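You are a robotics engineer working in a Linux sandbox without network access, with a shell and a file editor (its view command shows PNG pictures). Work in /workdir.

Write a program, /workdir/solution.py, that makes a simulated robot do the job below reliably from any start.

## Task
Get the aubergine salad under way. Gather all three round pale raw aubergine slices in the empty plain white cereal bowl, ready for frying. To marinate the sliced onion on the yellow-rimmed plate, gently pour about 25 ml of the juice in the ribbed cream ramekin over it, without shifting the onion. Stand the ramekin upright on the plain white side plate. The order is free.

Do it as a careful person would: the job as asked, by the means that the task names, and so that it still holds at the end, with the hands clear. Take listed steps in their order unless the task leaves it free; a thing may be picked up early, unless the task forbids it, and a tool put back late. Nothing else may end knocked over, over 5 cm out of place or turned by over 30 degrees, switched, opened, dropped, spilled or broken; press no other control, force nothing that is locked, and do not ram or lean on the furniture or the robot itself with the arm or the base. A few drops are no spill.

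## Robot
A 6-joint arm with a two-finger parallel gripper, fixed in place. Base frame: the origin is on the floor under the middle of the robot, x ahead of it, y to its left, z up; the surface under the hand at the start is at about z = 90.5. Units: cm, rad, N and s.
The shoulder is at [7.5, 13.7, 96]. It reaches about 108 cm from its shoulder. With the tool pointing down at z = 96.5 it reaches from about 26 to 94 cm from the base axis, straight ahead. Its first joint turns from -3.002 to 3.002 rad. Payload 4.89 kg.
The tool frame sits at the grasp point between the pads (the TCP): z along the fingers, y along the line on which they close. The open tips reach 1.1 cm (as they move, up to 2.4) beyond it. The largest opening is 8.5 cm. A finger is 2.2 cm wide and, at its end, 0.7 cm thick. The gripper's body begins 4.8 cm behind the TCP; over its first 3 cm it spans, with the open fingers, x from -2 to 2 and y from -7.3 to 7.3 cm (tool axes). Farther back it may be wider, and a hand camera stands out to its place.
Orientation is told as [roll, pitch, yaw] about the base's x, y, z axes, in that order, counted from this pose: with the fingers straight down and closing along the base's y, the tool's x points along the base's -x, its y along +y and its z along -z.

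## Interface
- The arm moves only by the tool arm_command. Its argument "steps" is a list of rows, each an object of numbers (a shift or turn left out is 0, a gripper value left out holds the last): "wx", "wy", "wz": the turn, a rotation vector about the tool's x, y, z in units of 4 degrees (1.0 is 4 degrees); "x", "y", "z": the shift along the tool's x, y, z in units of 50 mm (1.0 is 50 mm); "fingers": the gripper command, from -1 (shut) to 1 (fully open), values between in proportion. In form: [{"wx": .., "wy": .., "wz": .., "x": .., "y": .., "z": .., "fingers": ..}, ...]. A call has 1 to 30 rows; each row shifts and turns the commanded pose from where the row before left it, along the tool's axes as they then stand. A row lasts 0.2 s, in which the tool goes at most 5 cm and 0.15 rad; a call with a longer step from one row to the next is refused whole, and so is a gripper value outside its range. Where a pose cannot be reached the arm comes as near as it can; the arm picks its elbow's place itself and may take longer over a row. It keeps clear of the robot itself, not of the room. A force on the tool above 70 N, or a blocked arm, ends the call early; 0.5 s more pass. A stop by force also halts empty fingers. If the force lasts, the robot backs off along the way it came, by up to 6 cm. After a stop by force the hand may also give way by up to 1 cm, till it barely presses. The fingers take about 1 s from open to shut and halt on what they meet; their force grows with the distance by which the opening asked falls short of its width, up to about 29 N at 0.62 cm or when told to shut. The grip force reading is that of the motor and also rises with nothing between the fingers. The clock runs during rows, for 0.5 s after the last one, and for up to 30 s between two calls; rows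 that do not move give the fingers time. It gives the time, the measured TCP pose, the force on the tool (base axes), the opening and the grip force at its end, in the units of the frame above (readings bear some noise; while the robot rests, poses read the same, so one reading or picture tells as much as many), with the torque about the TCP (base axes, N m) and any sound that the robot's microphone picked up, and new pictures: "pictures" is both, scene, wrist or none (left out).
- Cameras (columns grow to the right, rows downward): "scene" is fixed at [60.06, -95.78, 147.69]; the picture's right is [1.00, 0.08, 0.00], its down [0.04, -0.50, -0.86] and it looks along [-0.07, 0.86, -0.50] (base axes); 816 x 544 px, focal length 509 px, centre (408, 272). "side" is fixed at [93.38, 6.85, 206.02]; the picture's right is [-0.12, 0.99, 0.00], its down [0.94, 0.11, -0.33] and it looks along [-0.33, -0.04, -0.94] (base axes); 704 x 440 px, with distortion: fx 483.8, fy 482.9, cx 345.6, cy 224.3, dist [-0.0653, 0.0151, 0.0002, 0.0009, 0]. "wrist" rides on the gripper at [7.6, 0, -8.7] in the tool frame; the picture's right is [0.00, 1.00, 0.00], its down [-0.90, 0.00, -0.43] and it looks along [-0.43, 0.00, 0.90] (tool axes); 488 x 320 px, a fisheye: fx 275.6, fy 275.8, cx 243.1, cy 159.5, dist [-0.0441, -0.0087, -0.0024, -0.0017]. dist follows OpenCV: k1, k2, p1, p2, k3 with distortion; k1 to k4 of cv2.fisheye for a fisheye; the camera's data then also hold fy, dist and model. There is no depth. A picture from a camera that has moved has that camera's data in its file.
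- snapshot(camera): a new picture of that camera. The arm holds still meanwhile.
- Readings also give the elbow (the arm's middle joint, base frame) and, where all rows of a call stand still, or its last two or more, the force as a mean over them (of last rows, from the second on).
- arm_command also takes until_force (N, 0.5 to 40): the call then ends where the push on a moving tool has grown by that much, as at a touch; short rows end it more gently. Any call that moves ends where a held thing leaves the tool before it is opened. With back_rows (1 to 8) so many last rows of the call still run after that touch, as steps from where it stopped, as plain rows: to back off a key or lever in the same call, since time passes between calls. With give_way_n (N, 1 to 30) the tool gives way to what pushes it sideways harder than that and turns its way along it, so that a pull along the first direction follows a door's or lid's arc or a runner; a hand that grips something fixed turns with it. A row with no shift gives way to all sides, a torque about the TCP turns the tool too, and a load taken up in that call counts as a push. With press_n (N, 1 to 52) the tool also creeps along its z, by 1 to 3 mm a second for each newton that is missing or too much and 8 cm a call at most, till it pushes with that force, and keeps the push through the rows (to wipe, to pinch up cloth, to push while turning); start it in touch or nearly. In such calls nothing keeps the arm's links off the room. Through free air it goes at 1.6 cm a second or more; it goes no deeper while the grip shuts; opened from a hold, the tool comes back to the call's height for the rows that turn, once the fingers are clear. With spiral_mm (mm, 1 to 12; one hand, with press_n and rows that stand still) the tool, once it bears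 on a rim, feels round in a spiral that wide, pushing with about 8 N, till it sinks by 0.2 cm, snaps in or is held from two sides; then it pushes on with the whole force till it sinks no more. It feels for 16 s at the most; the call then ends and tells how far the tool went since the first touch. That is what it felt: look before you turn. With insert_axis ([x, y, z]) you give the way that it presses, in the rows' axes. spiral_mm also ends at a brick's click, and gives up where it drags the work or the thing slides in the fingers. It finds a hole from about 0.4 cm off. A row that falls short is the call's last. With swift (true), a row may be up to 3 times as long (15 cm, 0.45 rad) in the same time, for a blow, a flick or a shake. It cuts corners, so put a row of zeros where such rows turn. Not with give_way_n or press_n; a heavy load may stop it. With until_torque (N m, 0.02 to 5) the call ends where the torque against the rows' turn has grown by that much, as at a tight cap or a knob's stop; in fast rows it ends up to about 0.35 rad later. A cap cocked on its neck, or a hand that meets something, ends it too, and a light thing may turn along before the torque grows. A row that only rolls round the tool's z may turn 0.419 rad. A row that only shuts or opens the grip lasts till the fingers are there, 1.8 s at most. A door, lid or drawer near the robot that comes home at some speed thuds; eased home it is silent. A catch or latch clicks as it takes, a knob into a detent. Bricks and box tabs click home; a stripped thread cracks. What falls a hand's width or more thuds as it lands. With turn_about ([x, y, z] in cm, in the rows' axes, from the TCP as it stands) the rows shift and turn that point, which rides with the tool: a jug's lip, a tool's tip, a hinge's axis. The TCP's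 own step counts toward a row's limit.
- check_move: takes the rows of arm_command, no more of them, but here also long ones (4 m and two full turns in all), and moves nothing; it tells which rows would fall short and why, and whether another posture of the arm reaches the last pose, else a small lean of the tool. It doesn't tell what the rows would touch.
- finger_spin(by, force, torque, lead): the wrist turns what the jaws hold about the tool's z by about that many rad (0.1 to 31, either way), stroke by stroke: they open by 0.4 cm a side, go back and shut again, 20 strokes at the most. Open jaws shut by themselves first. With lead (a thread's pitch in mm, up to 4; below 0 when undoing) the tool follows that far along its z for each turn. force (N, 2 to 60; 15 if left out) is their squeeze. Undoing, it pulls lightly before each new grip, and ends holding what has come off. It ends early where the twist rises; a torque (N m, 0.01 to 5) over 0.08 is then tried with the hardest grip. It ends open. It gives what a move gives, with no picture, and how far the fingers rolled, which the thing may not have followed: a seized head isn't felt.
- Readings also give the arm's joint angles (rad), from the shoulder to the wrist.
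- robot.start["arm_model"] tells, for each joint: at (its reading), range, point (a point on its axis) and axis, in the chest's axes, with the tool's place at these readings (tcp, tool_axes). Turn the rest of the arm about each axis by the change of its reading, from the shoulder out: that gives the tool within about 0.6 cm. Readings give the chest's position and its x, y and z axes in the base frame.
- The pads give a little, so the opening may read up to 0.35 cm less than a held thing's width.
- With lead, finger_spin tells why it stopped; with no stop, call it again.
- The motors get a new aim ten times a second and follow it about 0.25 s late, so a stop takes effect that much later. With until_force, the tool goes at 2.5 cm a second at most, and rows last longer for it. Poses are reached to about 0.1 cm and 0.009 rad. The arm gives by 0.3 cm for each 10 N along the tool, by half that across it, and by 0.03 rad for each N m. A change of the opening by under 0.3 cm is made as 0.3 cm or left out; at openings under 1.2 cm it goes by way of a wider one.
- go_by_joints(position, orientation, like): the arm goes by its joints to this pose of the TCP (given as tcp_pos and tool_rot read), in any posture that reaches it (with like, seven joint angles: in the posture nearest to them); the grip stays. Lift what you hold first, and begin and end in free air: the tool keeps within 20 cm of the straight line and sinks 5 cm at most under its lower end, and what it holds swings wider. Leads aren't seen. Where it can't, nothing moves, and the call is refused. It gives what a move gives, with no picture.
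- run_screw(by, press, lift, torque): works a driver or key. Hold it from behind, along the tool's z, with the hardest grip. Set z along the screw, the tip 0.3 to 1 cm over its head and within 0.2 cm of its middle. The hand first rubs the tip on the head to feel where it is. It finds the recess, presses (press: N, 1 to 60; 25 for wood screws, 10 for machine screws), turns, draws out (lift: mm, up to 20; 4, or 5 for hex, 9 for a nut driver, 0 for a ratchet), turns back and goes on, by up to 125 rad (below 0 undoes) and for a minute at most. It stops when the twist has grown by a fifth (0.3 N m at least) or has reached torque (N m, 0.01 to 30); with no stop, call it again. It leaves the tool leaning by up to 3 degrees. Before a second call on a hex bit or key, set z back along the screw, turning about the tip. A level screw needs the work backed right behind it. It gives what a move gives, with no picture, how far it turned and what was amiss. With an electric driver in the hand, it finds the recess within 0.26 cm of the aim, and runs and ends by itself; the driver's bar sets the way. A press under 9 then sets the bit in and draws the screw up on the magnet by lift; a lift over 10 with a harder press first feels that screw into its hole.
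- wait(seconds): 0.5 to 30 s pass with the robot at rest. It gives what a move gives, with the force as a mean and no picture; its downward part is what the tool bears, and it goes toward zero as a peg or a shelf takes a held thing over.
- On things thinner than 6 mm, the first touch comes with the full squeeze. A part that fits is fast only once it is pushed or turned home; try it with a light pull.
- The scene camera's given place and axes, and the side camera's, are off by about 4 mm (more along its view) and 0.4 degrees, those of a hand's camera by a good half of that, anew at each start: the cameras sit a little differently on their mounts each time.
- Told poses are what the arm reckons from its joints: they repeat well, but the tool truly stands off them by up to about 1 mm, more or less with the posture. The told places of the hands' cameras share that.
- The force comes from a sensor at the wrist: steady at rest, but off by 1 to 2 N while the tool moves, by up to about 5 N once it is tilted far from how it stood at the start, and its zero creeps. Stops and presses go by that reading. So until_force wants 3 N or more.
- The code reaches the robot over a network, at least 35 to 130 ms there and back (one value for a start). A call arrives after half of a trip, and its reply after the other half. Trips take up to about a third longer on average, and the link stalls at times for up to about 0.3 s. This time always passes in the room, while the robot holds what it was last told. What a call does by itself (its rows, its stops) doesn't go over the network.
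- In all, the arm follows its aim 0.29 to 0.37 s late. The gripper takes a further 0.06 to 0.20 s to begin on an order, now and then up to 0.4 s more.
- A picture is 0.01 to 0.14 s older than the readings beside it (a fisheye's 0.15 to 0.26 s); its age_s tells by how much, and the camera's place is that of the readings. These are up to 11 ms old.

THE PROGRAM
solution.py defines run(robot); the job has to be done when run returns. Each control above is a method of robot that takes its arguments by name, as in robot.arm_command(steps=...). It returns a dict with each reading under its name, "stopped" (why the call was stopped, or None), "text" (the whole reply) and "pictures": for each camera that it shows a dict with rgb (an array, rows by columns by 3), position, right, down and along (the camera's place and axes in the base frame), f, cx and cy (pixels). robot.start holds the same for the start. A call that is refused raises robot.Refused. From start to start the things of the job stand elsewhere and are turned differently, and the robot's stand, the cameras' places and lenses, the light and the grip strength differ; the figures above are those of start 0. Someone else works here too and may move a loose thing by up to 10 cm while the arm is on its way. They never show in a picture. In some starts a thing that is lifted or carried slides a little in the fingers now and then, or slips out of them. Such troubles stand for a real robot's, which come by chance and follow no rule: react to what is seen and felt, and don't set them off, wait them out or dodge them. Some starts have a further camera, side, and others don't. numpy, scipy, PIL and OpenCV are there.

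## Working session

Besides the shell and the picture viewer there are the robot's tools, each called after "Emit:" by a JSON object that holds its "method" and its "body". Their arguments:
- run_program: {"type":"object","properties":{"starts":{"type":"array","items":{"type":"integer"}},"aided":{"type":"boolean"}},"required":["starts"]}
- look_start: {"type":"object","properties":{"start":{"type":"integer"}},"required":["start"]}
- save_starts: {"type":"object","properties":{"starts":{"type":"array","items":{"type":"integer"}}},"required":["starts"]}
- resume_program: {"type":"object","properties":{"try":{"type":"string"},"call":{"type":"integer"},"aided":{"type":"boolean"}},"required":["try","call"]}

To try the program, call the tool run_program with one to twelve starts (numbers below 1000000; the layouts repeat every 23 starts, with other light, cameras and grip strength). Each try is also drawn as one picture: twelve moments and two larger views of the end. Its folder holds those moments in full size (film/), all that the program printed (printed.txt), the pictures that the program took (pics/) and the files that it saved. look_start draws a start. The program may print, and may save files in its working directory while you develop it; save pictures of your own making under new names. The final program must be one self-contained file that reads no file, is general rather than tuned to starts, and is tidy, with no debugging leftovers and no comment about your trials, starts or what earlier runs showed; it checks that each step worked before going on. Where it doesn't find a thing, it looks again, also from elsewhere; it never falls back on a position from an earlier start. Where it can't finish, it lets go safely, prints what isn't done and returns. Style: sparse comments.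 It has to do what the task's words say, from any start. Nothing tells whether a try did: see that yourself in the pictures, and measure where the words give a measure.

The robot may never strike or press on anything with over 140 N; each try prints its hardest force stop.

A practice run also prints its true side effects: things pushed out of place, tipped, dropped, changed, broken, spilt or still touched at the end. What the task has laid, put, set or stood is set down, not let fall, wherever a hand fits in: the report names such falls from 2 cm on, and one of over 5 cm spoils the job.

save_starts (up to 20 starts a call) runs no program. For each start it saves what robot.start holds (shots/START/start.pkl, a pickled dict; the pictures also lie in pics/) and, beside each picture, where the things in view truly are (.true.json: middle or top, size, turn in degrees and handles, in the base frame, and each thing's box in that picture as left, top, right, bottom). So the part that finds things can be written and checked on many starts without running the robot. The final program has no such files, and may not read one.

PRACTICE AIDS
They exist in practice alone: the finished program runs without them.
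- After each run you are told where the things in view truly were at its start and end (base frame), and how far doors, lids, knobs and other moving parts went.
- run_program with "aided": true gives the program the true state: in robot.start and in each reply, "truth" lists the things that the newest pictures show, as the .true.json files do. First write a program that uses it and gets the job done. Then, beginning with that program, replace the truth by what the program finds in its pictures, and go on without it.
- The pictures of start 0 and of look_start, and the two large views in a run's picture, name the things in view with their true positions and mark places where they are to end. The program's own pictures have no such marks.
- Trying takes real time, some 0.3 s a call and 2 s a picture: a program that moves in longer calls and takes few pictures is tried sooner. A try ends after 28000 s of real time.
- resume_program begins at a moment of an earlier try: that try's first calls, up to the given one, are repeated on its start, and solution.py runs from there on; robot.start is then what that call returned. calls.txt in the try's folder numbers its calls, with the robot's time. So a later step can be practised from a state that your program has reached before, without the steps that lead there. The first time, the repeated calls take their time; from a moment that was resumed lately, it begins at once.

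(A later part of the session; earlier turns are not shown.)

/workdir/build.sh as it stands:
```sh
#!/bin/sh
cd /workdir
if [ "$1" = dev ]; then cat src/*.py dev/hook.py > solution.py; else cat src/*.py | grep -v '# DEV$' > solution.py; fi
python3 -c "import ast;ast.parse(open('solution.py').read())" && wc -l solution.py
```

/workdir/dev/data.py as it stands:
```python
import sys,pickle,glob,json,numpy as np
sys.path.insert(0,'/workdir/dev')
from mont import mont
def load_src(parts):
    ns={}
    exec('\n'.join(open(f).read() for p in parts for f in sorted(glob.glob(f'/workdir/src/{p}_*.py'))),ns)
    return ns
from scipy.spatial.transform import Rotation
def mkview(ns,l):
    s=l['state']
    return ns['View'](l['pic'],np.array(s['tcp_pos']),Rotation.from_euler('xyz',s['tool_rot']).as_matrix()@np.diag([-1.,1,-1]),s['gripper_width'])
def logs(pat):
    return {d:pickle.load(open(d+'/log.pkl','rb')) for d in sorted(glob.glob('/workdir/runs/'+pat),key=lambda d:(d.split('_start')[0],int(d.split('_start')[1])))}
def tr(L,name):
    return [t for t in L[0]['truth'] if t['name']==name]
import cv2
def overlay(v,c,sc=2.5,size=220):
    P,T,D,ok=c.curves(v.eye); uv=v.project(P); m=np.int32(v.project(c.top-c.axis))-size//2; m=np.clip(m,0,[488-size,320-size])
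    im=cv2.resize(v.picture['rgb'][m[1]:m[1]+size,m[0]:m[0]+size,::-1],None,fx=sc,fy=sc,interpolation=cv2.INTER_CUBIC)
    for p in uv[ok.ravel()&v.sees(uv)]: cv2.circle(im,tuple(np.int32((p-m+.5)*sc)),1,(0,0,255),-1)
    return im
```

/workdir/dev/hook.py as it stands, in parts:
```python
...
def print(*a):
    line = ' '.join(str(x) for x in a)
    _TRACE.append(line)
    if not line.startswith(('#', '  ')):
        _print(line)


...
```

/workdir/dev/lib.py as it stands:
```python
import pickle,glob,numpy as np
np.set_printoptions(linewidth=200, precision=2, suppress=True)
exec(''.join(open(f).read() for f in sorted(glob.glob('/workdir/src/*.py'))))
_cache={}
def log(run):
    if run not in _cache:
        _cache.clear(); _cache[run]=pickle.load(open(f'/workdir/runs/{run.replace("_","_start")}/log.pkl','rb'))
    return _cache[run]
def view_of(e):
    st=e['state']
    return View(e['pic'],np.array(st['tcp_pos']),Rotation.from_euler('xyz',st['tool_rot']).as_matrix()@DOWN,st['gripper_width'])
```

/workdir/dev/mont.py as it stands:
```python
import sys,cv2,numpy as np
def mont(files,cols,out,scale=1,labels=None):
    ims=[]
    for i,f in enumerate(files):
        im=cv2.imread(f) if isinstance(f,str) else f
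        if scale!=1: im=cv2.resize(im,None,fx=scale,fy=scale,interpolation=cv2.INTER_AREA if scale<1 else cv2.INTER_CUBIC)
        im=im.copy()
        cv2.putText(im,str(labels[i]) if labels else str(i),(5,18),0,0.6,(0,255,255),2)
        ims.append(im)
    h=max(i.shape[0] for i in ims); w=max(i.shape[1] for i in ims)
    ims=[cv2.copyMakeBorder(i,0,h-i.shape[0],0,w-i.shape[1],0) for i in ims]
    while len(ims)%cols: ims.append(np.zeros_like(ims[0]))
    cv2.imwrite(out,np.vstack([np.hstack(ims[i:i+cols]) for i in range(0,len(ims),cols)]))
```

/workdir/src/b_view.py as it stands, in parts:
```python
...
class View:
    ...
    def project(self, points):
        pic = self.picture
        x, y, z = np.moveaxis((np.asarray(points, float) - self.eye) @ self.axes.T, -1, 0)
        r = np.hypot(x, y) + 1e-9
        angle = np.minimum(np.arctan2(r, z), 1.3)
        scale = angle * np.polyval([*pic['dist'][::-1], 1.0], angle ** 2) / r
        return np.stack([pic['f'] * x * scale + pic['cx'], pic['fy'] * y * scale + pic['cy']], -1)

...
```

Emit:
{"method": "run_program", "body": {"starts": [52,54,55,56,58,61,62,63], "aided": true}}

```text
start 52: the program ran to its end; ended at 182 s after 92 calls; force stops 0; side effects: spilled 24 ml or g; something was spilt; picture: runs/025_start52/film.png
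truly, at the start (base frame, cm): raw aubergine slice middle [60.1, 22.4, 90.8], turned 72.0 degrees; cereal bowl middle [52.6, 43.8, 93.9], turned 160.0 degrees; raw aubergine slice middle [67.4, 23.3, 90.8], turned -2.0 degrees; raw aubergine slice middle [45.5, 23.0, 90.8], turned -70.0 degrees; ramekin middle [58.5, 0.2, 92.8], turned 2.0 degrees; yellow-rimmed plate middle [82.8, -2.2, 91.8], turned -90.0 degrees; side plate middle [55.7, -20.6, 91.5], turned -88.0 degrees; fried aubergine strip middle [79.4, 19.8, 93.2], turned -106.0 degrees; fried aubergine slice middle [79.8, 21.5, 93.3], turned -52.0 degrees; fried aubergine strip middle [80.4, 20.4, 93.3], turned -119.0 degrees
truly, at the end (base frame, cm): raw aubergine slice middle [60.1, 22.4, 90.8], turned 72.0 degrees; cereal bowl middle [52.6, 43.8, 93.9], turned 160.0 degrees; raw aubergine slice middle [67.4, 23.3, 90.8], turned -2.0 degrees; raw aubergine slice middle [45.5, 23.0, 90.8], turned -70.0 degrees; ramekin middle [58.5, 0.2, 92.8], turned 6.0 degrees; yellow-rimmed plate middle [82.8, -2.2, 91.8], turned -90.0 degrees; side plate middle [55.7, -20.6, 91.5], turned -88.0 degrees; outer onion layer middle [78.1, -1.1, 92.0], turned 100.0 degrees; outer onion layer middle [77.9, 0.2, 91.4], turned 145.0 degrees; outer onion layer middle [77.0, -3.3, 91.5], turned -35.0 degrees; onion heart middle [77.2, -4.9, 92.0], turned -48.0 degrees; red onion piece middle [79.3, 0.5, 92.1], turned -123.0 degrees; onion heart middle [79.6, 1.7, 92.0], turned -48.0 degrees; inner onion layer middle [77.5, -4.9, 92.0], turned -48.0 degrees; inner onion layer middle [79.9, 1.8, 92.1], turned -47.0 degrees; middle onion layer middle [77.7, -4.9, 91.9], turned -48.0 degrees
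pour spot [51. 12.] 9.5
poured 23.3 ['21.0', '23.3']

start 54: the program ran to its end; ended at 181 s after 92 calls; force stops 0; side effects: spilled 24 ml or g; something was spilt; picture: runs/025_start54/film.png
truly, at the start (base frame, cm): raw aubergine slice middle [49.2, 35.3, 90.8], turned 42.0 degrees; cereal bowl middle [65.9, 43.9, 93.9], turned 47.0 degrees; raw aubergine slice middle [46.1, 0.0, 90.8], turned 142.0 degrees; raw aubergine slice middle [48.3, 11.2, 90.8], turned 17.0 degrees; ramekin middle [59.2, -1.6, 92.8], turned -122.0 degrees; yellow-rimmed plate middle [82.8, 2.8, 91.8], turned -90.0 degrees; side plate middle [56.9, -38.0, 91.5], turned 167.0 degrees
truly, at the end (base frame, cm): raw aubergine slice middle [49.2, 35.3, 90.8], turned 42.0 degrees; cereal bowl middle [65.9, 43.9, 93.9], turned 47.0 degrees; raw aubergine slice middle [46.1, 0.0, 90.8], turned 142.0 degrees; raw aubergine slice middle [48.3, 11.2, 90.8], turned 17.0 degrees; ramekin middle [59.1, -1.6, 92.8], turned -123.0 degrees; yellow-rimmed plate middle [82.8, 2.8, 91.8], turned -90.0 degrees; side plate middle [56.9, -38.0, 91.5], turned 167.0 degrees; green chilli slice middle [75.8, 0.3, 91.7], turned -109.0 degrees; onion sliver middle [77.0, 3.0, 91.7], turned 69.0 degrees; onion heart middle [77.2, 0.1, 92.0], turned -48.0 degrees; outer onion layer middle [77.0, 1.7, 91.5], turned -35.0 degrees; inner onion layer middle [77.5, 0.1, 92.0], turned -48.0 degrees; outer onion layer middle [78.1, 3.9, 92.0], turned 100.0 degrees; middle onion layer middle [78.3, 3.9, 92.0], turned 100.0 degrees; middle onion layer middle [77.7, 0.1, 91.9], turned -48.0 degrees; outer onion layer middle [77.9, 5.2, 91.4], turned 145.0 degrees
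pour spot [63. 21.] 15.1
poured 22.8 ['21.4', '22.8']

start 55: the program ran to its end; ended at 182 s after 92 calls; force stops 0; side effects: spilled 27 ml or g; something was spilt; picture: runs/025_start55/film.png
truly, at the start (base frame, cm): raw aubergine slice middle [40.9, 29.3, 90.8], turned 76.0 degrees; cereal bowl middle [45.2, 45.4, 93.9], turned -8.0 degrees; raw aubergine slice middle [57.3, 18.7, 90.8], turned 101.0 degrees; raw aubergine slice middle [59.7, 39.8, 90.8], turned -63.0 degrees; ramekin middle [45.3, 5.8, 92.8], turned 48.0 degrees; yellow-rimmed plate middle [77.8, 7.8, 91.8], turned -90.0 degrees; side plate middle [50.5, -27.4, 91.5], turned 84.0 degrees; onion sliver middle [72.0, 8.0, 91.7], turned 69.0 degrees; outer onion layer middle [73.1, 8.9, 92.0], turned 100.0 degrees; outer onion layer middle [72.0, 6.7, 91.5], turned -35.0 degrees
truly, at the end (base frame, cm): raw aubergine slice middle [40.9, 29.3, 90.8], turned 76.0 degrees; cereal bowl middle [45.2, 45.4, 93.9], turned -8.0 degrees; raw aubergine slice middle [57.3, 18.7, 90.8], turned 101.0 degrees; raw aubergine slice middle [59.7, 39.8, 90.8], turned -63.0 degrees; ramekin middle [45.3, 5.9, 92.8], turned 51.0 degrees; yellow-rimmed plate middle [77.8, 7.8, 91.8], turned -90.0 degrees; side plate middle [50.5, -27.4, 91.5], turned 84.0 degrees; onion sliver middle [72.0, 8.0, 91.7], turned 69.0 degrees; outer onion layer middle [72.0, 6.7, 91.5], turned -35.0 degrees; outer onion layer middle [73.1, 8.9, 92.0], turned 100.0 degrees; outer onion layer middle [72.9, 10.2, 91.4], turned 145.0 degrees; outer onion layer middle [73.0, 5.2, 91.9], turned -48.0 degrees; red onion piece middle [74.3, 10.5, 92.1], turned -123.0 degrees; onion heart middle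 [74.6, 11.7, 92.0], turned -48.0 degrees; inner onion layer middle [74.9, 11.8, 92.1], turned -47.0 degrees; middle onion layer middle [75.0, 11.8, 92.1], turned -47.0 degrees
pour spot [58. -6.] 12.4
poured 26.7 ['21.3', '26.7']

start 56: the program ran to its end; ended at 216 s after 106 calls; force stops 0; side effects: spilled 26 ml or g; something was spilt; picture: runs/025_start56/film.png
truly, at the start (base frame, cm): raw aubergine slice middle [54.6, 16.8, 90.8], turned 175.0 degrees; cereal bowl middle [47.1, 44.0, 93.9], turned 132.0 degrees; raw aubergine slice middle [50.2, 8.8, 90.8], turned -133.0 degrees; raw aubergine slice middle [43.8, 18.1, 90.8], turned 121.0 degrees; ramekin middle [47.2, -19.2, 92.8], turned -80.0 degrees; yellow-rimmed plate middle [77.8, -2.2, 91.8], turned -90.0 degrees; side plate middle [50.2, -38.4, 91.5], turned 167.0 degrees
truly, at the end (base frame, cm): raw aubergine slice middle [54.6, 16.8, 90.8], turned 175.0 degrees; cereal bowl middle [47.1, 44.0, 93.9], turned 132.0 degrees; raw aubergine slice middle [50.2, 8.8, 90.8], turned -133.0 degrees; raw aubergine slice middle [43.8, 18.1, 90.8], turned 121.0 degrees; ramekin middle [47.2, -19.2, 92.8], turned -77.0 degrees; yellow-rimmed plate middle [77.8, -2.2, 91.8], turned -90.0 degrees; side plate middle [50.2, -38.4, 91.5], turned 167.0 degrees; onion heart middle [72.2, -4.9, 92.0], turned -48.0 degrees; inner onion layer middle [72.5, -4.9, 92.0], turned -48.0 degrees; outer onion layer middle [73.6, -7.0, 91.5], turned 126.0 degrees; middle onion layer middle [72.7, -4.9, 91.9], turned -48.0 degrees; outer onion layer middle [73.0, -4.8, 91.9], turned -48.0 degrees; outer onion layer middle [73.1, -1.1, 92.0], turned 100.0 degrees; onion heart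 middle [75.5, -6.6, 92.1], turned 41.0 degrees; inner onion layer middle [75.5, -6.3, 92.1], turned 41.0 degrees; middle onion layer middle [75.4, -6.0, 92.1], turned 41.0 degrees
pour spot [65. 34.] 12.5
The ramekin slid in the fingers; taking it anew.
poured 26.2 ['26.1']

start 58: the program ran to its end; ended at 128 s after 69 calls; force stops 0; side effects: spilled 24 ml or g; something was spilt; picture: runs/025_start58/film.png
truly, at the start (base frame, cm): raw aubergine slice middle [60.6, 16.2, 90.8], turned 105.0 degrees; cereal bowl middle [67.1, 38.0, 93.9], turned 54.0 degrees; raw aubergine slice middle [50.4, 24.8, 90.8], turned -86.0 degrees; raw aubergine slice middle [51.4, 0.9, 90.8], turned 158.0 degrees; ramekin middle [69.3, -9.2, 92.8], turned 74.0 degrees; yellow-rimmed plate middle [87.8, -2.2, 91.8], turned -90.0 degrees; side plate middle [61.2, -34.3, 91.5], turned 78.0 degrees; fried aubergine strip middle [84.4, 19.8, 93.2], turned -106.0 degrees
truly, at the end (base frame, cm): raw aubergine slice middle [60.6, 16.2, 90.8], turned 105.0 degrees; cereal bowl middle [67.1, 38.0, 93.9], turned 54.0 degrees; raw aubergine slice middle [50.4, 24.8, 90.8], turned -86.0 degrees; raw aubergine slice middle [51.4, 0.9, 90.8], turned 158.0 degrees; ramekin middle [69.4, -9.2, 92.8], turned 74.0 degrees; yellow-rimmed plate middle [87.8, -2.2, 91.8], turned -90.0 degrees; side plate middle [61.2, -34.3, 91.5], turned 78.0 degrees; green chilli slice middle [80.8, -4.7, 91.7], turned -109.0 degrees; onion heart middle [81.4, -3.6, 91.7], turned -35.0 degrees; onion heart middle [82.2, -4.9, 92.0], turned -48.0 degrees; inner onion layer middle [82.5, -4.9, 92.0], turned -48.0 degrees; middle onion layer middle [82.7, -4.9, 91.9],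 turned -48.0 degrees; outer onion layer middle [83.1, -1.1, 92.0], turned 100.0 degrees; outer onion layer middle [83.0, -4.8, 91.9], turned -48.0 degrees; outer onion layer middle [83.6, -7.1, 91.5], turned 126.0 degrees; outer onion layer middle [84.8, -3.7, 91.9], turned -160.0 degrees
pour spot [ 50. -14.] 12.4
poured 22.8 ['22.7']

start 61: the program ran to its end; ended at 179 s after 92 calls; force stops 0; side effects: spilled 25 ml or g; something was spilt; picture: runs/025_start61/film.png
truly, at the start (base frame, cm): raw aubergine slice middle [47.5, 31.9, 90.8], turned 135.0 degrees; cereal bowl middle [52.2, 50.7, 93.9], turned -67.0 degrees; raw aubergine slice middle [62.2, 26.3, 90.8], turned 146.0 degrees; raw aubergine slice middle [52.3, 18.8, 90.8], turned 46.0 degrees; ramekin middle [63.2, -7.4, 92.8], turned 93.0 degrees; yellow-rimmed plate middle [82.8, -2.2, 91.8], turned -90.0 degrees; side plate middle [52.9, -28.4, 91.5], turned 155.0 degrees
truly, at the end (base frame, cm): raw aubergine slice middle [47.5, 31.9, 90.8], turned 135.0 degrees; cereal bowl middle [52.2, 50.7, 93.9], turned -67.0 degrees; raw aubergine slice middle [62.2, 26.3, 90.8], turned 146.0 degrees; raw aubergine slice middle [52.3, 18.8, 90.8], turned 46.0 degrees; ramekin middle [63.2, -7.4, 92.8], turned 94.0 degrees; yellow-rimmed plate middle [82.8, -2.2, 91.8], turned -90.0 degrees; side plate middle [52.9, -28.4, 91.5], turned 155.0 degrees; green chilli slice middle [75.8, -4.7, 91.7], turned -109.0 degrees; onion heart middle [76.4, -3.6, 91.7], turned -35.0 degrees; onion sliver middle [77.0, -2.0, 91.7], turned 69.0 degrees; onion heart middle [77.2, -4.9, 92.0], turned -48.0 degrees; middle onion layer middle [76.8, -3.4, 91.6], turned -35.0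 degrees; outer onion layer middle [77.0, -3.3, 91.5], turned -35.0 degrees; inner onion layer middle [77.5, -4.9, 92.0], turned -48.0 degrees; outer onion layer middle [78.1, -1.1, 92.0], turned 100.0 degrees; middle onion layer middle [77.7, -4.9, 91.9], turned -48.0 degrees
pour spot [50.  4.] 12.5
poured 24.4 ['21.0', '24.4']

start 62: the program ran to its end; ended at 198 s after 94 calls; force stops 0; side effects: spilled 25 ml or g; something was spilt; picture: runs/025_start62/film.png
truly, at the start (base frame, cm): raw aubergine slice middle [43.9, 17.3, 90.8], turned 135.0 degrees; cereal bowl middle [44.7, 45.0, 93.9], turned 9.0 degrees; raw aubergine slice middle [42.7, 7.1, 90.8], turned -145.0 degrees; raw aubergine slice middle [51.6, 30.8, 90.8], turned 55.0 degrees; ramekin middle [56.9, 13.3, 92.8], turned -121.0 degrees; yellow-rimmed plate middle [77.8, 7.8, 91.8], turned -90.0 degrees; side plate middle [45.3, -11.1, 91.5], turned 175.0 degrees
truly, at the end (base frame, cm): raw aubergine slice middle [43.9, 17.3, 90.8], turned 135.0 degrees; cereal bowl middle [44.7, 45.0, 93.9], turned 9.0 degrees; raw aubergine slice middle [42.7, 7.1, 90.8], turned -145.0 degrees; raw aubergine slice middle [51.6, 30.8, 90.8], turned 55.0 degrees; ramekin middle [56.9, 13.3, 92.8], turned -120.0 degrees; yellow-rimmed plate middle [77.8, 7.8, 91.8], turned -90.0 degrees; side plate middle [45.3, -11.1, 91.5], turned 175.0 degrees; outer onion layer middle [73.1, 8.9, 92.0], turned 100.0 degrees; onion heart middle [74.6, 11.6, 92.0], turned -48.0 degrees; red onion piece middle [74.3, 10.5, 92.1], turned -123.0 degrees; fried aubergine slice middle [74.7, 25.5, 93.4], turned -90.0 degrees; inner onion layer middle [74.9, 11.7, 92.1], turned -48.0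 degrees; outer onion layer middle [72.0, 6.7, 91.5], turned -35.0 degrees; fried aubergine slice middle [75.1, 23.9, 92.5], turned -46.0 degrees; middle onion layer middle [75.0, 11.8, 92.1], turned -47.0 degrees; fried aubergine slice middle [74.0, 26.6, 92.3], turned -44.0 degrees
truly, parts that move: pepper mill crank turns from 0 (shut) to 360 (open) degrees: -0 at the start, -0 to -0 on the way, -0 at the end
pour spot [ 65. -30.] 17.4
poured 22.6 ['21.3', '22.6']

start 63: the program ran to its end; ended at 127 s after 66 calls; force stops 0; side effects: spilled 22 ml or g; something was spilt; picture: runs/025_start63/film.png
truly, at the start (base frame, cm): raw aubergine slice middle [70.8, 27.3, 90.8], turned -83.0 degrees; cereal bowl middle [62.4, 53.5, 93.9], turned -65.0 degrees; raw aubergine slice middle [49.6, 11.1, 90.8], turned 18.0 degrees; raw aubergine slice middle [52.8, -1.5, 90.8], turned 112.0 degrees; ramekin middle [68.5, 9.0, 92.8], turned -129.0 degrees; yellow-rimmed plate middle [87.8, 2.8, 91.8], turned -90.0 degrees; side plate middle [58.8, -38.8, 91.5], turned 154.0 degrees
truly, at the end (base frame, cm): raw aubergine slice middle [70.8, 27.3, 90.8], turned -83.0 degrees; cereal bowl middle [62.4, 53.5, 93.9], turned -65.0 degrees; raw aubergine slice middle [49.6, 11.1, 90.8], turned 18.0 degrees; raw aubergine slice middle [52.8, -1.5, 90.8], turned 112.0 degrees; ramekin middle [68.6, 8.8, 92.8], turned -128.0 degrees; yellow-rimmed plate middle [87.8, 2.8, 91.8], turned -90.0 degrees; side plate middle [58.8, -38.8, 91.5], turned 154.0 degrees; outer onion layer middle [83.1, 3.9, 92.0], turned 100.0 degrees; red onion piece middle [84.3, 5.5, 92.1], turned -123.0 degrees; outer onion layer middle [85.2, 6.9, 92.2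], turned -47.0 degrees; outer onion layer middle [85.9, 8.4, 91.5], turned 95.0 degrees; outer onion layer middle [82.0, 1.7, 91.5], turned -35.0 degrees; fried aubergine slice middle [86.2, 20.5, 93.6], turned 170.0 degrees; fried aubergine strip middle [86.9, 20.8, 93.9], turned 142.0 degrees; fried aubergine slice middle [85.0, 23.7, 93.0], turned 167.0 degrees; fried aubergine strip middle [84.4, 24.8, 93.2], turned -106.0 degrees
truly, parts that move: top drawer slides from 0 (shut) to 475 (open) mm: 0 at the start, 0 to 0 on the way, 0 at the end
pour spot [50. 32.] 17.2
poured 22.3 ['22.2']
```

```bash
cd /workdir && ./build.sh dev && cd dev && cat > t17.py <<'EOF'
from lib import *
from mont import mont
import sys
x,y=np.meshgrid(np.arange(-12,12,0.04),np.arange(-12,12,0.04),indexing='ij')
L=log('025_52'); e=L[-1]
run='024_56'
L=log(run)
print([(i,e['tag']) for i,e in enumerate(L)])
EOF
python3 t17.py; ls ../runs/018_* -d | head -3; python3 heaps.py 018
```

```text
1034 solution.py
[(0, 'survey'), (1, 'survey'), (2, 'survey'), (3, 'take_slice'), (4, 'take_slice'), (5, 'hover'), (6, 'lay_slice'), (7, 'take_slice'), (8, 'take_slice'), (9, 'hover'), (10, 'lay_slice'), (11, 'take_slice'), (12, 'take_slice'), (13, 'hover'), (14, 'lay_slice'), (15, 'hover'), (16, 'take_ramekin'), (17, 'measure_juice'), (18, 'hover'), (19, 'pour'), (20, 'pour'), (21, 'pour'), (22, 'pour'), (23, 'pour'), (24, 'measure_juice'), (25, 'hover'), (26, 'stand_on_plate'), (27, 'set_down'), (28, 'stand_on_plate')]
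../runs/018_start0
../runs/018_start1
../runs/018_start10
```

View /workdir/dev/a.png

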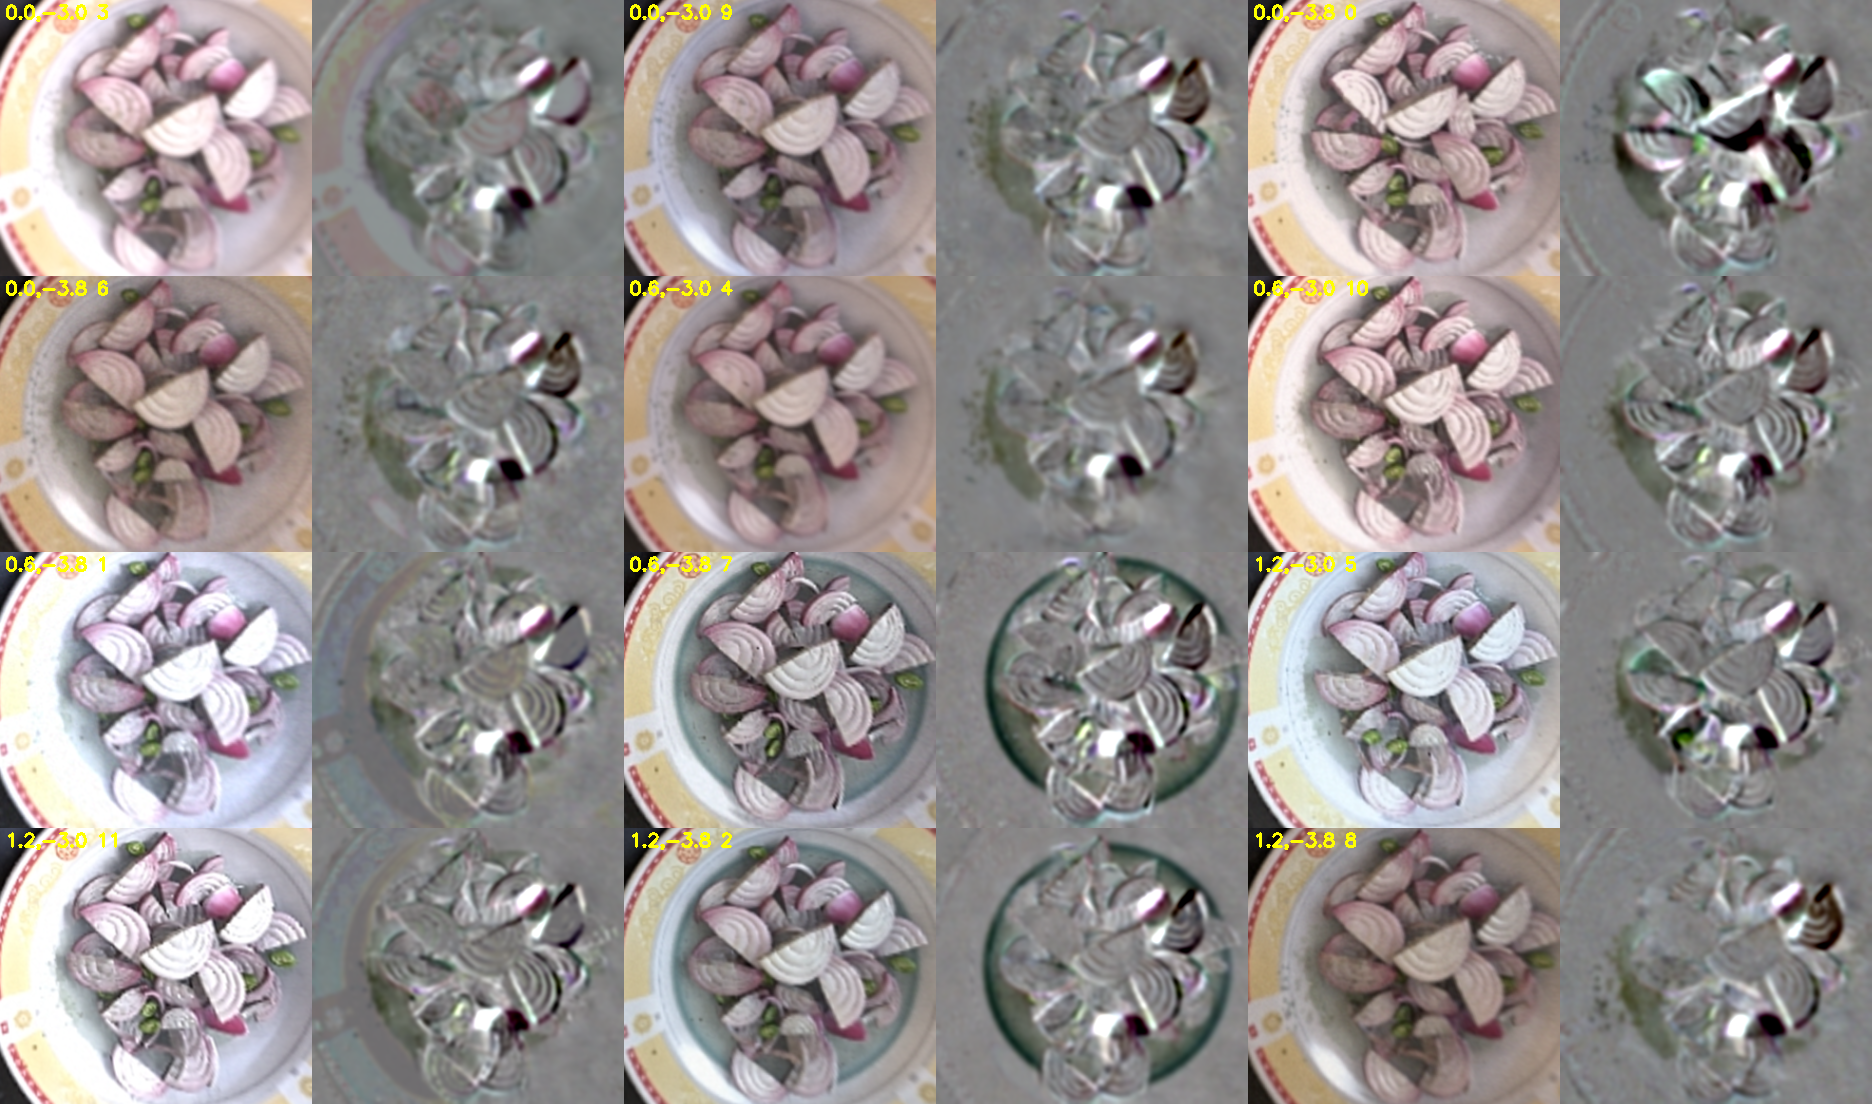

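```bash
cd /workdir/dev && cat > t17.py <<'EOF'
from lib import *
from mont import mont
import sys,re
x,y=np.meshgrid(np.arange(-10,10,0.05),np.arange(-14,8,0.05),indexing='ij')
ims=[];lab=[]
for s in (52,54,55,56,58,61,62,63):
    L=log(f'025_{s}')
    t=open(f'../runs/025_start{s}/printed.txt').read()
    free=np.array(re.search(r'pour spot \[(.*?)\]',t).group(1).split(),float)
    foot=free+[0,1.5]
    e=[l for l in L if l['who']=='look>look'][-1]
    v=view_of(e)
    P=np.stack([x+foot[0],y+foot[1],0*x+90.5],-1)
    im=cv2.remap(e['pic']['rgb'][...,::-1].copy(),np.float32(v.project(P)),None,cv2.INTER_CUBIC)
    im=np.clip((im/255.)**0.6*300,0,255).astype(np.uint8)
    cv2.drawMarker(im,(280,200),(0,0,255),0,14,1); cv2.drawMarker(im,(280-62,200),(0,255,255),0,14,1)
    ims.append(im); lab.append(str(s))
mont(ims,4,'/workdir/dev/a.png',1.0,lab)
EOF
python3 t17.py
```

```text
(no output)
```

View /workdir/dev/a.png

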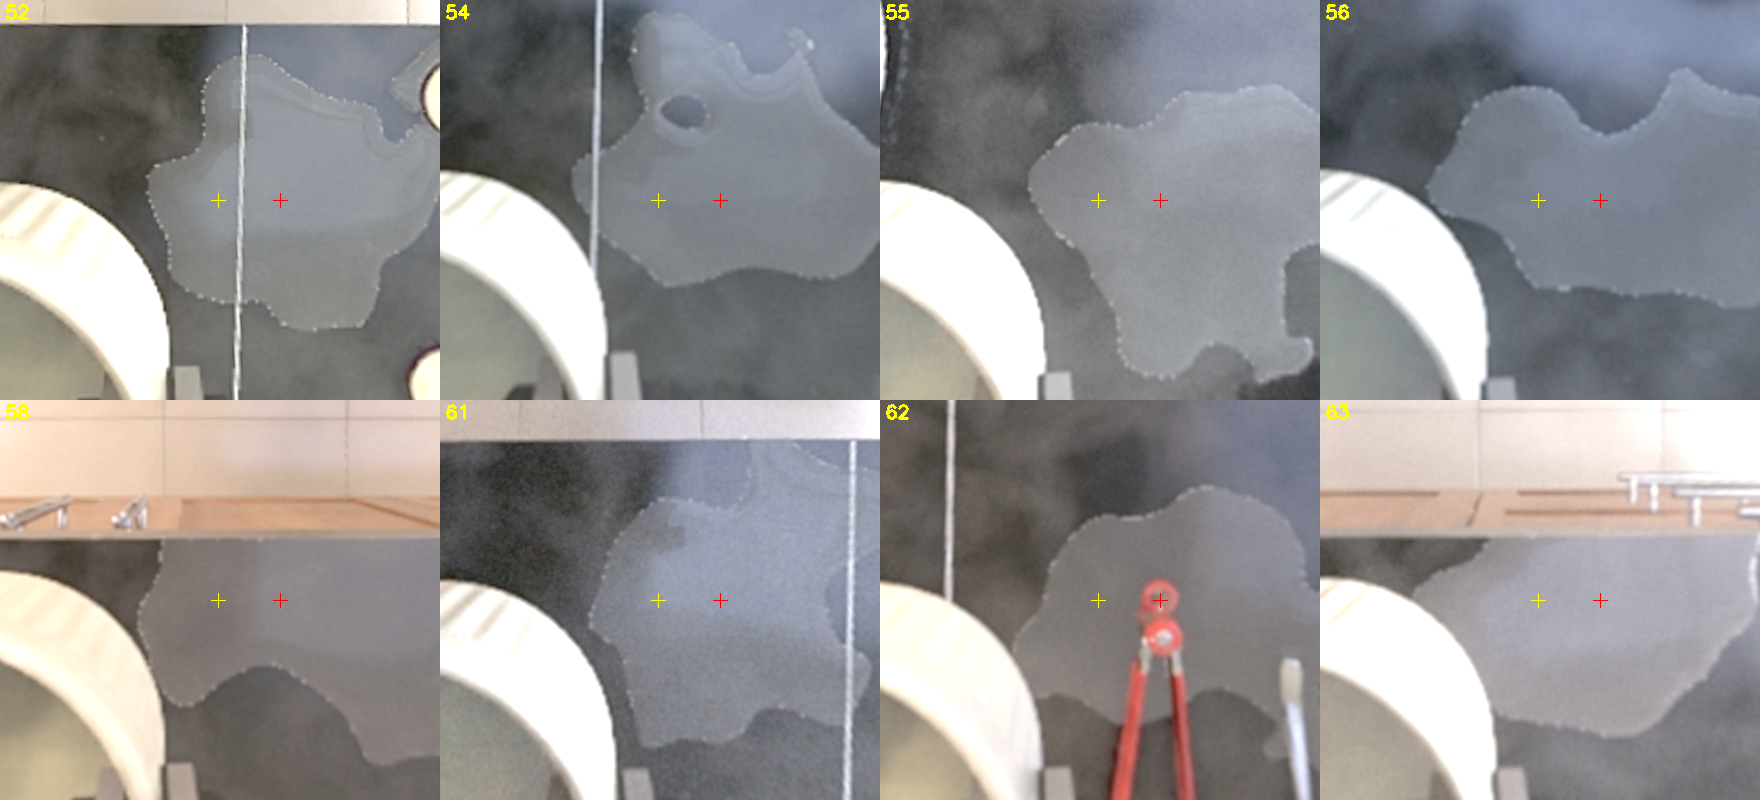

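```bash
cd /workdir && grep -H -E "slipped|slid in|Not done|lost over|does not show|off the middle|The ramekin:" runs/0{19,20,21,22,23,24,25}_*/printed.txt | cut -c1-170; echo; grep -H -E "slipped" runs/00*/printed.txt runs/01[0-8]*/printed.txt | cut -c1-170; echo; for f in runs/024_*/trace.txt; do awk -v f=$f '/  spot/ {print}' $f | python3 -c "
import sys,re,numpy as np
out=[]
for l in sys.stdin:
    m=re.match(r'\s*spot (.*?) \[(.*?)\] (.*)',l)
    k=m.group(1); a=np.array(m.group(2).split(),float)
    n=re.search(r'array\(\[(.*?)\]',m.group(3))
    if not n: out.append(k+':None'); continue
    b=np.array(n.group(1).split(','),float)
    d=np.hypot(*(a-b))
    if d>0.9: out.append(f'{k}:{d:.1f}')
print('$f',out)"; done
```

```text
runs/019_start41/printed.txt:The ramekin slid in the fingers; taking it anew.
runs/019_start44/printed.txt:Not done: the slices are not all in the bowl ([ 91. -35. 104.] is out of reach).
runs/019_start46/printed.txt:The ramekin slid in the fingers; taking it anew.
runs/019_start49/printed.txt:A slice: it slipped out of the fingers; looking again.
runs/019_start49/printed.txt:The ramekin slid in the fingers; taking it anew.
runs/023_start46/printed.txt:A slice: it slipped out of the fingers; looking again.
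runs/023_start46/printed.txt:A slice was lost over the bowl, and none is left on the counter.
runs/023_start47/printed.txt:Not done the bowl cannot be made out from close by
runs/024_start58/printed.txt:The ramekin slid in the fingers; taking it anew.
runs/025_start56/printed.txt:The ramekin slid in the fingers; taking it anew.

runs/008_start17/printed.txt:A slice: it slipped out of the fingers; looking again.
runs/008_start7/printed.txt:The ramekin: it slipped out of the fingers; looking again.
runs/013_start9/printed.txt:The ramekin: it slipped out of the fingers; looking again.

runs/024_start52/trace.txt ['other dish:None']
runs/024_start53/trace.txt ['bowl:None']
runs/024_start54/trace.txt ['bowl:None']
runs/024_start55/trace.txt ['bowl:None', 'bowl:None']
runs/024_start56/trace.txt []
runs/024_start57/trace.txt ['other dish:1.2', 'bowl:1.1']
runs/024_start58/trace.txt ['ramekin:1.5']
runs/024_start59/trace.txt []
runs/024_start60/trace.txt []
runs/024_start61/trace.txt ['bowl:None']
runs/024_start62/trace.txt []
runs/024_start63/trace.txt []
```

```bash
cd /workdir && for r in 008_start7 013_start9 019_start49 008_start17; do echo == $r; grep -B7 -A6 "slipped" runs/$r/trace.txt | cut -c1-220; done; echo; grep -B3 -A1 "None" runs/024_start5[345]/trace.txt runs/024_start61/trace.txt| cut -c1-200
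```

```text
== 008_start7
#97 pic 19 take_ramekin>look>look
  standing [51.81  9.04 95.27] [-0.08  0.08] 2.401
#98 t160.7 take_ramekin n2 p[51.8, 13.23, 98.31] r[0.004, -0.002, 0.003] F[0.4, 0.7, 0.2] w2.39 g0.1  
#99 t163.3 take_ramekin n10 p[51.75, 13.17, 95.47] r[-0.005, -0.003, -0.004] F[0.9, 1.4, 0.6] w2.39 g0.1  
#100 t165.0 take_ramekin n3 p[51.78, 13.14, 95.59] r[-0.019, 0.005, -0.005] F[-0.6, -0.5, 2.4] w0.57 g27.4  
#101 t167.1 take_ramekin n7 p[51.78, 13.13, 97.36] r[-0.005, 0.005, -0.004] F[0.2, 2.0, 1.1] w0.57 g1.8  
#102 t168.7 pour_portion>measure_juice>travel n2 p[51.75, 13.16, 97.48] r[-0.016, 0.002, 0.005] F[0.5, 1.0, 1.5] w0.0 g23.3 STOP stopped in row 2: the held thing left the tool; the commanded pose is now the measured one 
The ramekin: it slipped out of the fingers; looking again.
#103 t170.4 back_off n3 p[51.75, 13.16, 97.48] r[-0.016, 0.002, 0.005] F[0.4, 1.2, 0.7] w2.39 g0.0  
#104 t172.1 back_off n5 p[51.75, 13.16, 103.67] r[-0.016, 0.002, 0.005] F[0.4, 0.1, 0.2] w2.39 g0.0  
#105 t173.2 take_ramekin>hover>travel n2 p[51.86, 13.17, 102.59] r[-0.003, -0.003, -0.005] F[0.7, 0.1, 0.5] w2.39 g0.1  
#107 pic 20 take_ramekin>hover>look>look
  spot ramekin [51.82  9.  ] [array([51.52,  8.89])]
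#108 t175.5 take_ramekin n2 p[51.48, 13.02, 101.09] r[0.006, -0.002, 0.005] F[0.0, 0.2, -0.2] w2.39 g0.0  
== 013_start9
#5 t7.4 take_ramekin n6 p[45.43, 9.64, 98.33] r[0.0, 0.0, 0.0] F[-0.2, 0.2, 0.4] w2.36 g0.0  
#7 pic 1 take_ramekin>look>look
  standing [45.44  5.52 95.48] [ 0.16 -0.25] 2.272
#8 t9.9 take_ramekin n2 p[45.44, 9.64, 98.34] r[0.0, 0.0, 0.0] F[-0.3, 0.5, 0.5] w2.36 g0.1  
#9 t12.6 take_ramekin n10 p[45.44, 9.63, 95.63] r[0.0, 0.0, 0.0] F[-0.1, 0.2, 0.2] w2.36 g0.1  
#10 t14.6 take_ramekin n3 p[45.4, 9.57, 95.72] r[-0.012, 0.0, -0.004] F[-1.1, -0.3, 2.6] w0.6 g42.4  
#11 t17.3 take_ramekin n7 p[45.43, 9.62, 97.53] r[0.0, 0.0, 0.0] F[-0.7, 0.5, -0.5] w0.0 g34.9 STOP stopped in row 7: the held thing left the tool; the commanded pose is now the measured one 
The ramekin: it slipped out of the fingers; looking again.
#12 t19.1 back_off n3 p[45.43, 9.62, 97.52] r[0.0, 0.0, 0.0] F[-0.6, 0.7, -0.9] w2.4 g0.0  
#13 t20.8 back_off n5 p[45.42, 9.65, 103.65] r[0.0, -0.002, 0.0] F[-0.5, 0.5, -0.1] w2.4 g0.0  
#14 t22.0 take_ramekin>hover>travel n2 p[45.47, 9.53, 102.51] r[0.0, 0.0, 0.0] F[0.1, 0.5, 0.1] w2.4 g0.1  
#16 pic 2 take_ramekin>hover>look>look
  spot ramekin [45.49  5.47] [array([45.46,  5.24])]
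#17 t24.5 take_ramekin n2 p[45.52, 9.43, 101.12] r[0.0, 0.0, 0.0] F[0.0, 0.0, 0.3] w2.4 g0.0  
== 019_start49
#69 t110.1 take_slice n2 p[42.86, 16.95, 93.93] r[0.0, -0.011, -0.307] F[0.4, -0.4, 0.2] w5.59 g0.1  
#70 t112.5 take_slice n8 p[42.78, 16.97, 92.72] r[-0.002, 0.009, -0.307] F[0.6, -0.4, -0.1] w5.59 g0.1  
#71 t114.0 take_slice n3 p[42.77, 16.98, 92.76] r[-0.003, 0.011, -0.307] F[-0.2, 0.0, 0.3] w4.32 g0.0  
#72 t115.3 take_slice n3 p[42.77, 16.98, 92.79] r[-0.003, 0.011, -0.307] F[-0.2, -0.1, 1.1] w4.0 g2.0  
#73 t117.0 take_slice n5 p[42.74, 16.98, 94.81] r[-0.003, 0.009, -0.307] F[0.5, 0.3, -0.6] w4.0 g1.6  
#74 t119.1 lay_slice>hover>travel n7 p[42.71, 16.98, 100.97] r[-0.003, 0.011, -0.307] F[1.0, 0.0, -0.2] w3.95 g1.7  
#75 t120.9 lay_slice>hover>travel n15 p[48.45, 26.15, 101.06] r[-0.002, 0.009, -0.307] F[0.7, 0.2, 0.4] w3.93 g0.2 STOP stopped in row 7: the held thing left the tool; the commanded pose is now the measured one 
A slice: it slipped out of the fingers; looking again.
#76 t122.4 back_off n3 p[48.46, 26.14, 101.06] r[0.0, 0.009, -0.307] F[0.6, 0.2, 0.2] w4.39 g0.0  
#77 t123.5 back_off n2 p[48.47, 26.14, 103.58] r[0.0, 0.009, -0.307] F[0.1, 0.2, 0.2] w4.39 g0.1  
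#78 t125.0 survey>travel n4 p[45.81, 24.8, 115.0] r[0.002, 0.15, -0.002] F[1.0, 0.4, -1.0] w8.53 g0.1  
#80 pic 13 survey>look>look
  survey {'ramekin': array([44.84,  0.58]), 'bowl': array([57.79, 41.38]), 'side plate': array([ 48.97, -35.47]), 'onion plate': array([77.91,  2.9 ]), 'other dish': array([77.84, 23.41])} [array([44.96, 20.93])]
#81 t129.2 take_slice>travel n5 p[45.0, 20.86, 103.66] r[-0.002, -0.002, -0.358] F[0.5, 0.0, 0.0] w5.59 g0.1  
== 008_start17
#74 t133.9 take_slice n2 p[52.27, -1.27, 101.1] r[0.005, 0.001, -1.209] F[-0.2, -0.2, 0.9] w5.64 g0.1  
#75 t137.7 take_slice n15 p[52.29, -1.28, 93.85] r[-0.002, 0.0, -1.21] F[-0.7, -0.2, 0.3] w5.64 g0.1  
#77 pic 16 take_slice>look>look
#78 t140.2 take_slice n2 p[52.3, -1.38, 93.86] r[-0.002, 0.0, -1.201] F[-0.3, -0.1, 0.7] w5.64 g0.0  
#79 t142.4 take_slice n7 p[52.4, -1.34, 92.93] r[0.007, 0.002, -1.21] F[0.2, 0.4, 1.0] w5.64 g0.0  
#80 t144.2 take_slice n3 p[52.4, -1.38, 93.19] r[0.011, 0.0, -1.21] F[-1.3, 0.3, 6.6] w3.87 g3.0  
#81 t145.5 take_slice n5 p[52.33, -1.28, 94.53] r[0.007, 0.002, -1.209] F[-1.0, -0.3, 0.2] w3.75 g0.0 STOP stopped in row 4: the held thing left the tool; the commanded pose is now the measured one 
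A slice: it slipped out of the fingers; looking again.
#82 t147.1 back_off n3 p[52.34, -1.29, 94.56] r[0.007, 0.002, -1.209] F[-0.5, -0.3, 0.1] w4.23 g0.1  
#83 t149.3 back_off n7 p[52.35, -1.27, 103.58] r[0.007, 0.002, -1.209] F[-0.2, 0.0, 0.2] w4.23 g0.1  
#84 t152.8 survey>travel n14 p[49.34, -1.22, 115.05] r[0.0, 0.152, 0.0] F[0.1, 0.0, 0.0] w8.52 g0.0  
#86 pic 17 survey>look>look
  survey {'ramekin': array([68.16,  8.66]), 'side plate': array([ 58.52, -39.51]), 'bowl': array([62.18, 53.03]), 'onion plate': array([87.61,  2.3 ]), 'other dish': array([87.97, 22.13])} [array([52.22, -1.98])]
#87 t159.0 take_slice>travel n14 p[52.22, -1.98, 103.62] r[0.004, 0.002, -1.234] F[-0.6, -0.1, 1.2] w5.64 g0.0  

runs/024_start53/trace.txt-  laid [58.2  46.76 91.77] [58.25 46.75] 0.20261583 0.075041525
runs/024_start53/trace.txt-#36 t65.2 take_slice>travel n29 p[48.16, 33.53, 103.7] r[0.003, 0.0, 1.455] F[0.1, 0.1, 0.2] w5.64 g0.0  
runs/024_start53/trace.txt-#38 pic 7 take_slice>look>look
runs/024_start53/trace.txt:  spot bowl [58.25 46.75] None
runs/024_start53/trace.txt-#39 t67.8 take_slice n2 p[48.28, 33.36, 101.04] r[0.005, 0.002, 1.471] F[0.1, -0.3, 0.7] w5.64 g0.1  
--
runs/024_start54/trace.txt-  survey {'ramekin': array([59.27, -1.79]), 'side plate': array([ 56.92, -38.15]), 'bowl': array([65.92, 43.75]), 'onion plate': array([82.92,  2.59])} [array([48.39, 11.01]
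runs/024_start54/trace.txt-#10 t17.2 take_slice>travel n8 p[49.24, 35.12, 103.59] r[-0.002, 0.002, 0.684] F[-0.2, -0.2, 0.1] w5.64 g0.0  
runs/024_start54/trace.txt-#12 pic 3 take_slice>look>look
runs/024_start54/trace.txt:  spot bowl [65.92 43.75] None
runs/024_start54/trace.txt-#13 t19.5 take_slice n2 p[49.24, 35.35, 101.15] r[-0.001, 0.004, 0.642] F[-0.4, -0.5, 0.3] w5.64 g0.0  
--
runs/024_start55/trace.txt-  survey {'ramekin': array([45.07,  6.09]), 'side plate': array([ 50.38, -27.61]), 'other dish': array([77.86, 27.45]), 'onion plate': array([77.75,  7.55]), 'bowl': array([
runs/024_start55/trace.txt-#25 t44.8 take_slice>travel n13 p[63.12, 45.69, 103.58] r[0.004, 0.003, -1.199] F[0.1, -0.3, -0.1] w5.64 g0.1  
runs/024_start55/trace.txt-#27 pic 7 take_slice>look>look
runs/024_start55/trace.txt:  spot bowl [45.1  45.26] None
runs/024_start55/trace.txt-#28 t47.4 take_slice n2 p[63.11, 46.07, 101.17] r[0.002, 0.002, -1.19] F[-0.1, 0.4, 0.2] w5.64 g0.1  
--
runs/024_start55/trace.txt-  laid [44.96 45.49 91.84] [45.03 45.43] 0.13837586 -0.04431379
runs/024_start55/trace.txt-#51 t89.0 take_slice>travel n27 p[40.77, 29.13, 103.52] r[0.003, -0.003, 1.237] F[-0.2, 0.8, -0.1] w5.67 g0.1  
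runs/024_start55/trace.txt-#53 pic 11 take_slice>look>look
runs/024_start55/trace.txt:  spot bowl [45.03 45.43] None
runs/024_start55/trace.txt-#54 t91.5 take_slice n2 p[41.17, 29.1, 101.08] r[-0.002, 0.002, 1.244] F[0.0, 1.0, 0.3] w5.67 g0.0  
--
runs/024_start61/trace.txt-  laid [51.96 51.02 91.85] [51.94 51.04] 0.09815166 -0.07944729
runs/024_start61/trace.txt-#48 t76.5 take_slice>travel n18 p[47.44, 32.29, 103.65] r[0.002, 0.0, -0.874] F[0.1, 0.0, 0.3] w5.68 g0.1  
runs/024_start61/trace.txt-#50 pic 7 take_slice>look>look
runs/024_start61/trace.txt:  spot bowl [51.94 51.04] None
runs/024_start61/trace.txt-#51 t78.9 take_slice n2 p[47.57, 32.18, 101.07] r[-0.005, 0.005, -0.883] F[0.4, 0.2, 0.7] w5.68 g0.0  
```

```bash
cd /workdir && ./build.sh && awk 'length > 118 {print FILENAME": "FNR": "length": "$0}' solution.py; python3 -m pyflakes solution.py 2>/dev/null; grep -n "#" solution.py
```

```text
972 solution.py
solution.py: 264: 123:     """Pale, sharply edged ovals of a slice's size on the dark counter; in a given area the hand may hide or shade them."""
solution.py: 881: 120:         """Tips briskly to short of where the juice runs, then drip by drip; gives the tilt, or None if it broke off."""
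67:# ---------------------------------------------------------------- pictures
227:        # From close by, the shaded floor fills a part of the flank's ring.
303:# ---------------------------------------------------------------- the ramekin and its juice
427:# ---------------------------------------------------------------- moving
521:# ---------------------------------------------------------------- the job
543:    # ------------------------------------------------------------ getting about
644:    # ------------------------------------------------------------ slices
754:    # ------------------------------------------------------------ ramekin
803:        # The rim's known height tells how far the camera is off along the fingers.
```

```bash
cd /workdir && python3 - <<'EOF'
import re
p='src/c_find.py'; s=open(p).read()
s=s.replace('''"""Pale, sharply edged ovals of a slice's size on the dark counter; in a given area the hand may hide or shade them."""''','''"""Pale, sharp ovals of a slice's size on the dark counter; in a given area they may be shaded or part hidden."""''')
open(p,'w').write(s)
p='src/f_job.py'; s=open(p).read()
s=s.replace('''"""Tips briskly to short of where the juice runs, then drip by drip; gives the tilt, or None if it broke off."""''','''"""Tips to just short of where the juice runs, then drip by drip; gives the tilt, or None if it broke off."""''')
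open(p,'w').write(s)
EOF
cp -r src dev/src_024; ./build.sh dev
```

```text
1034 solution.py
```

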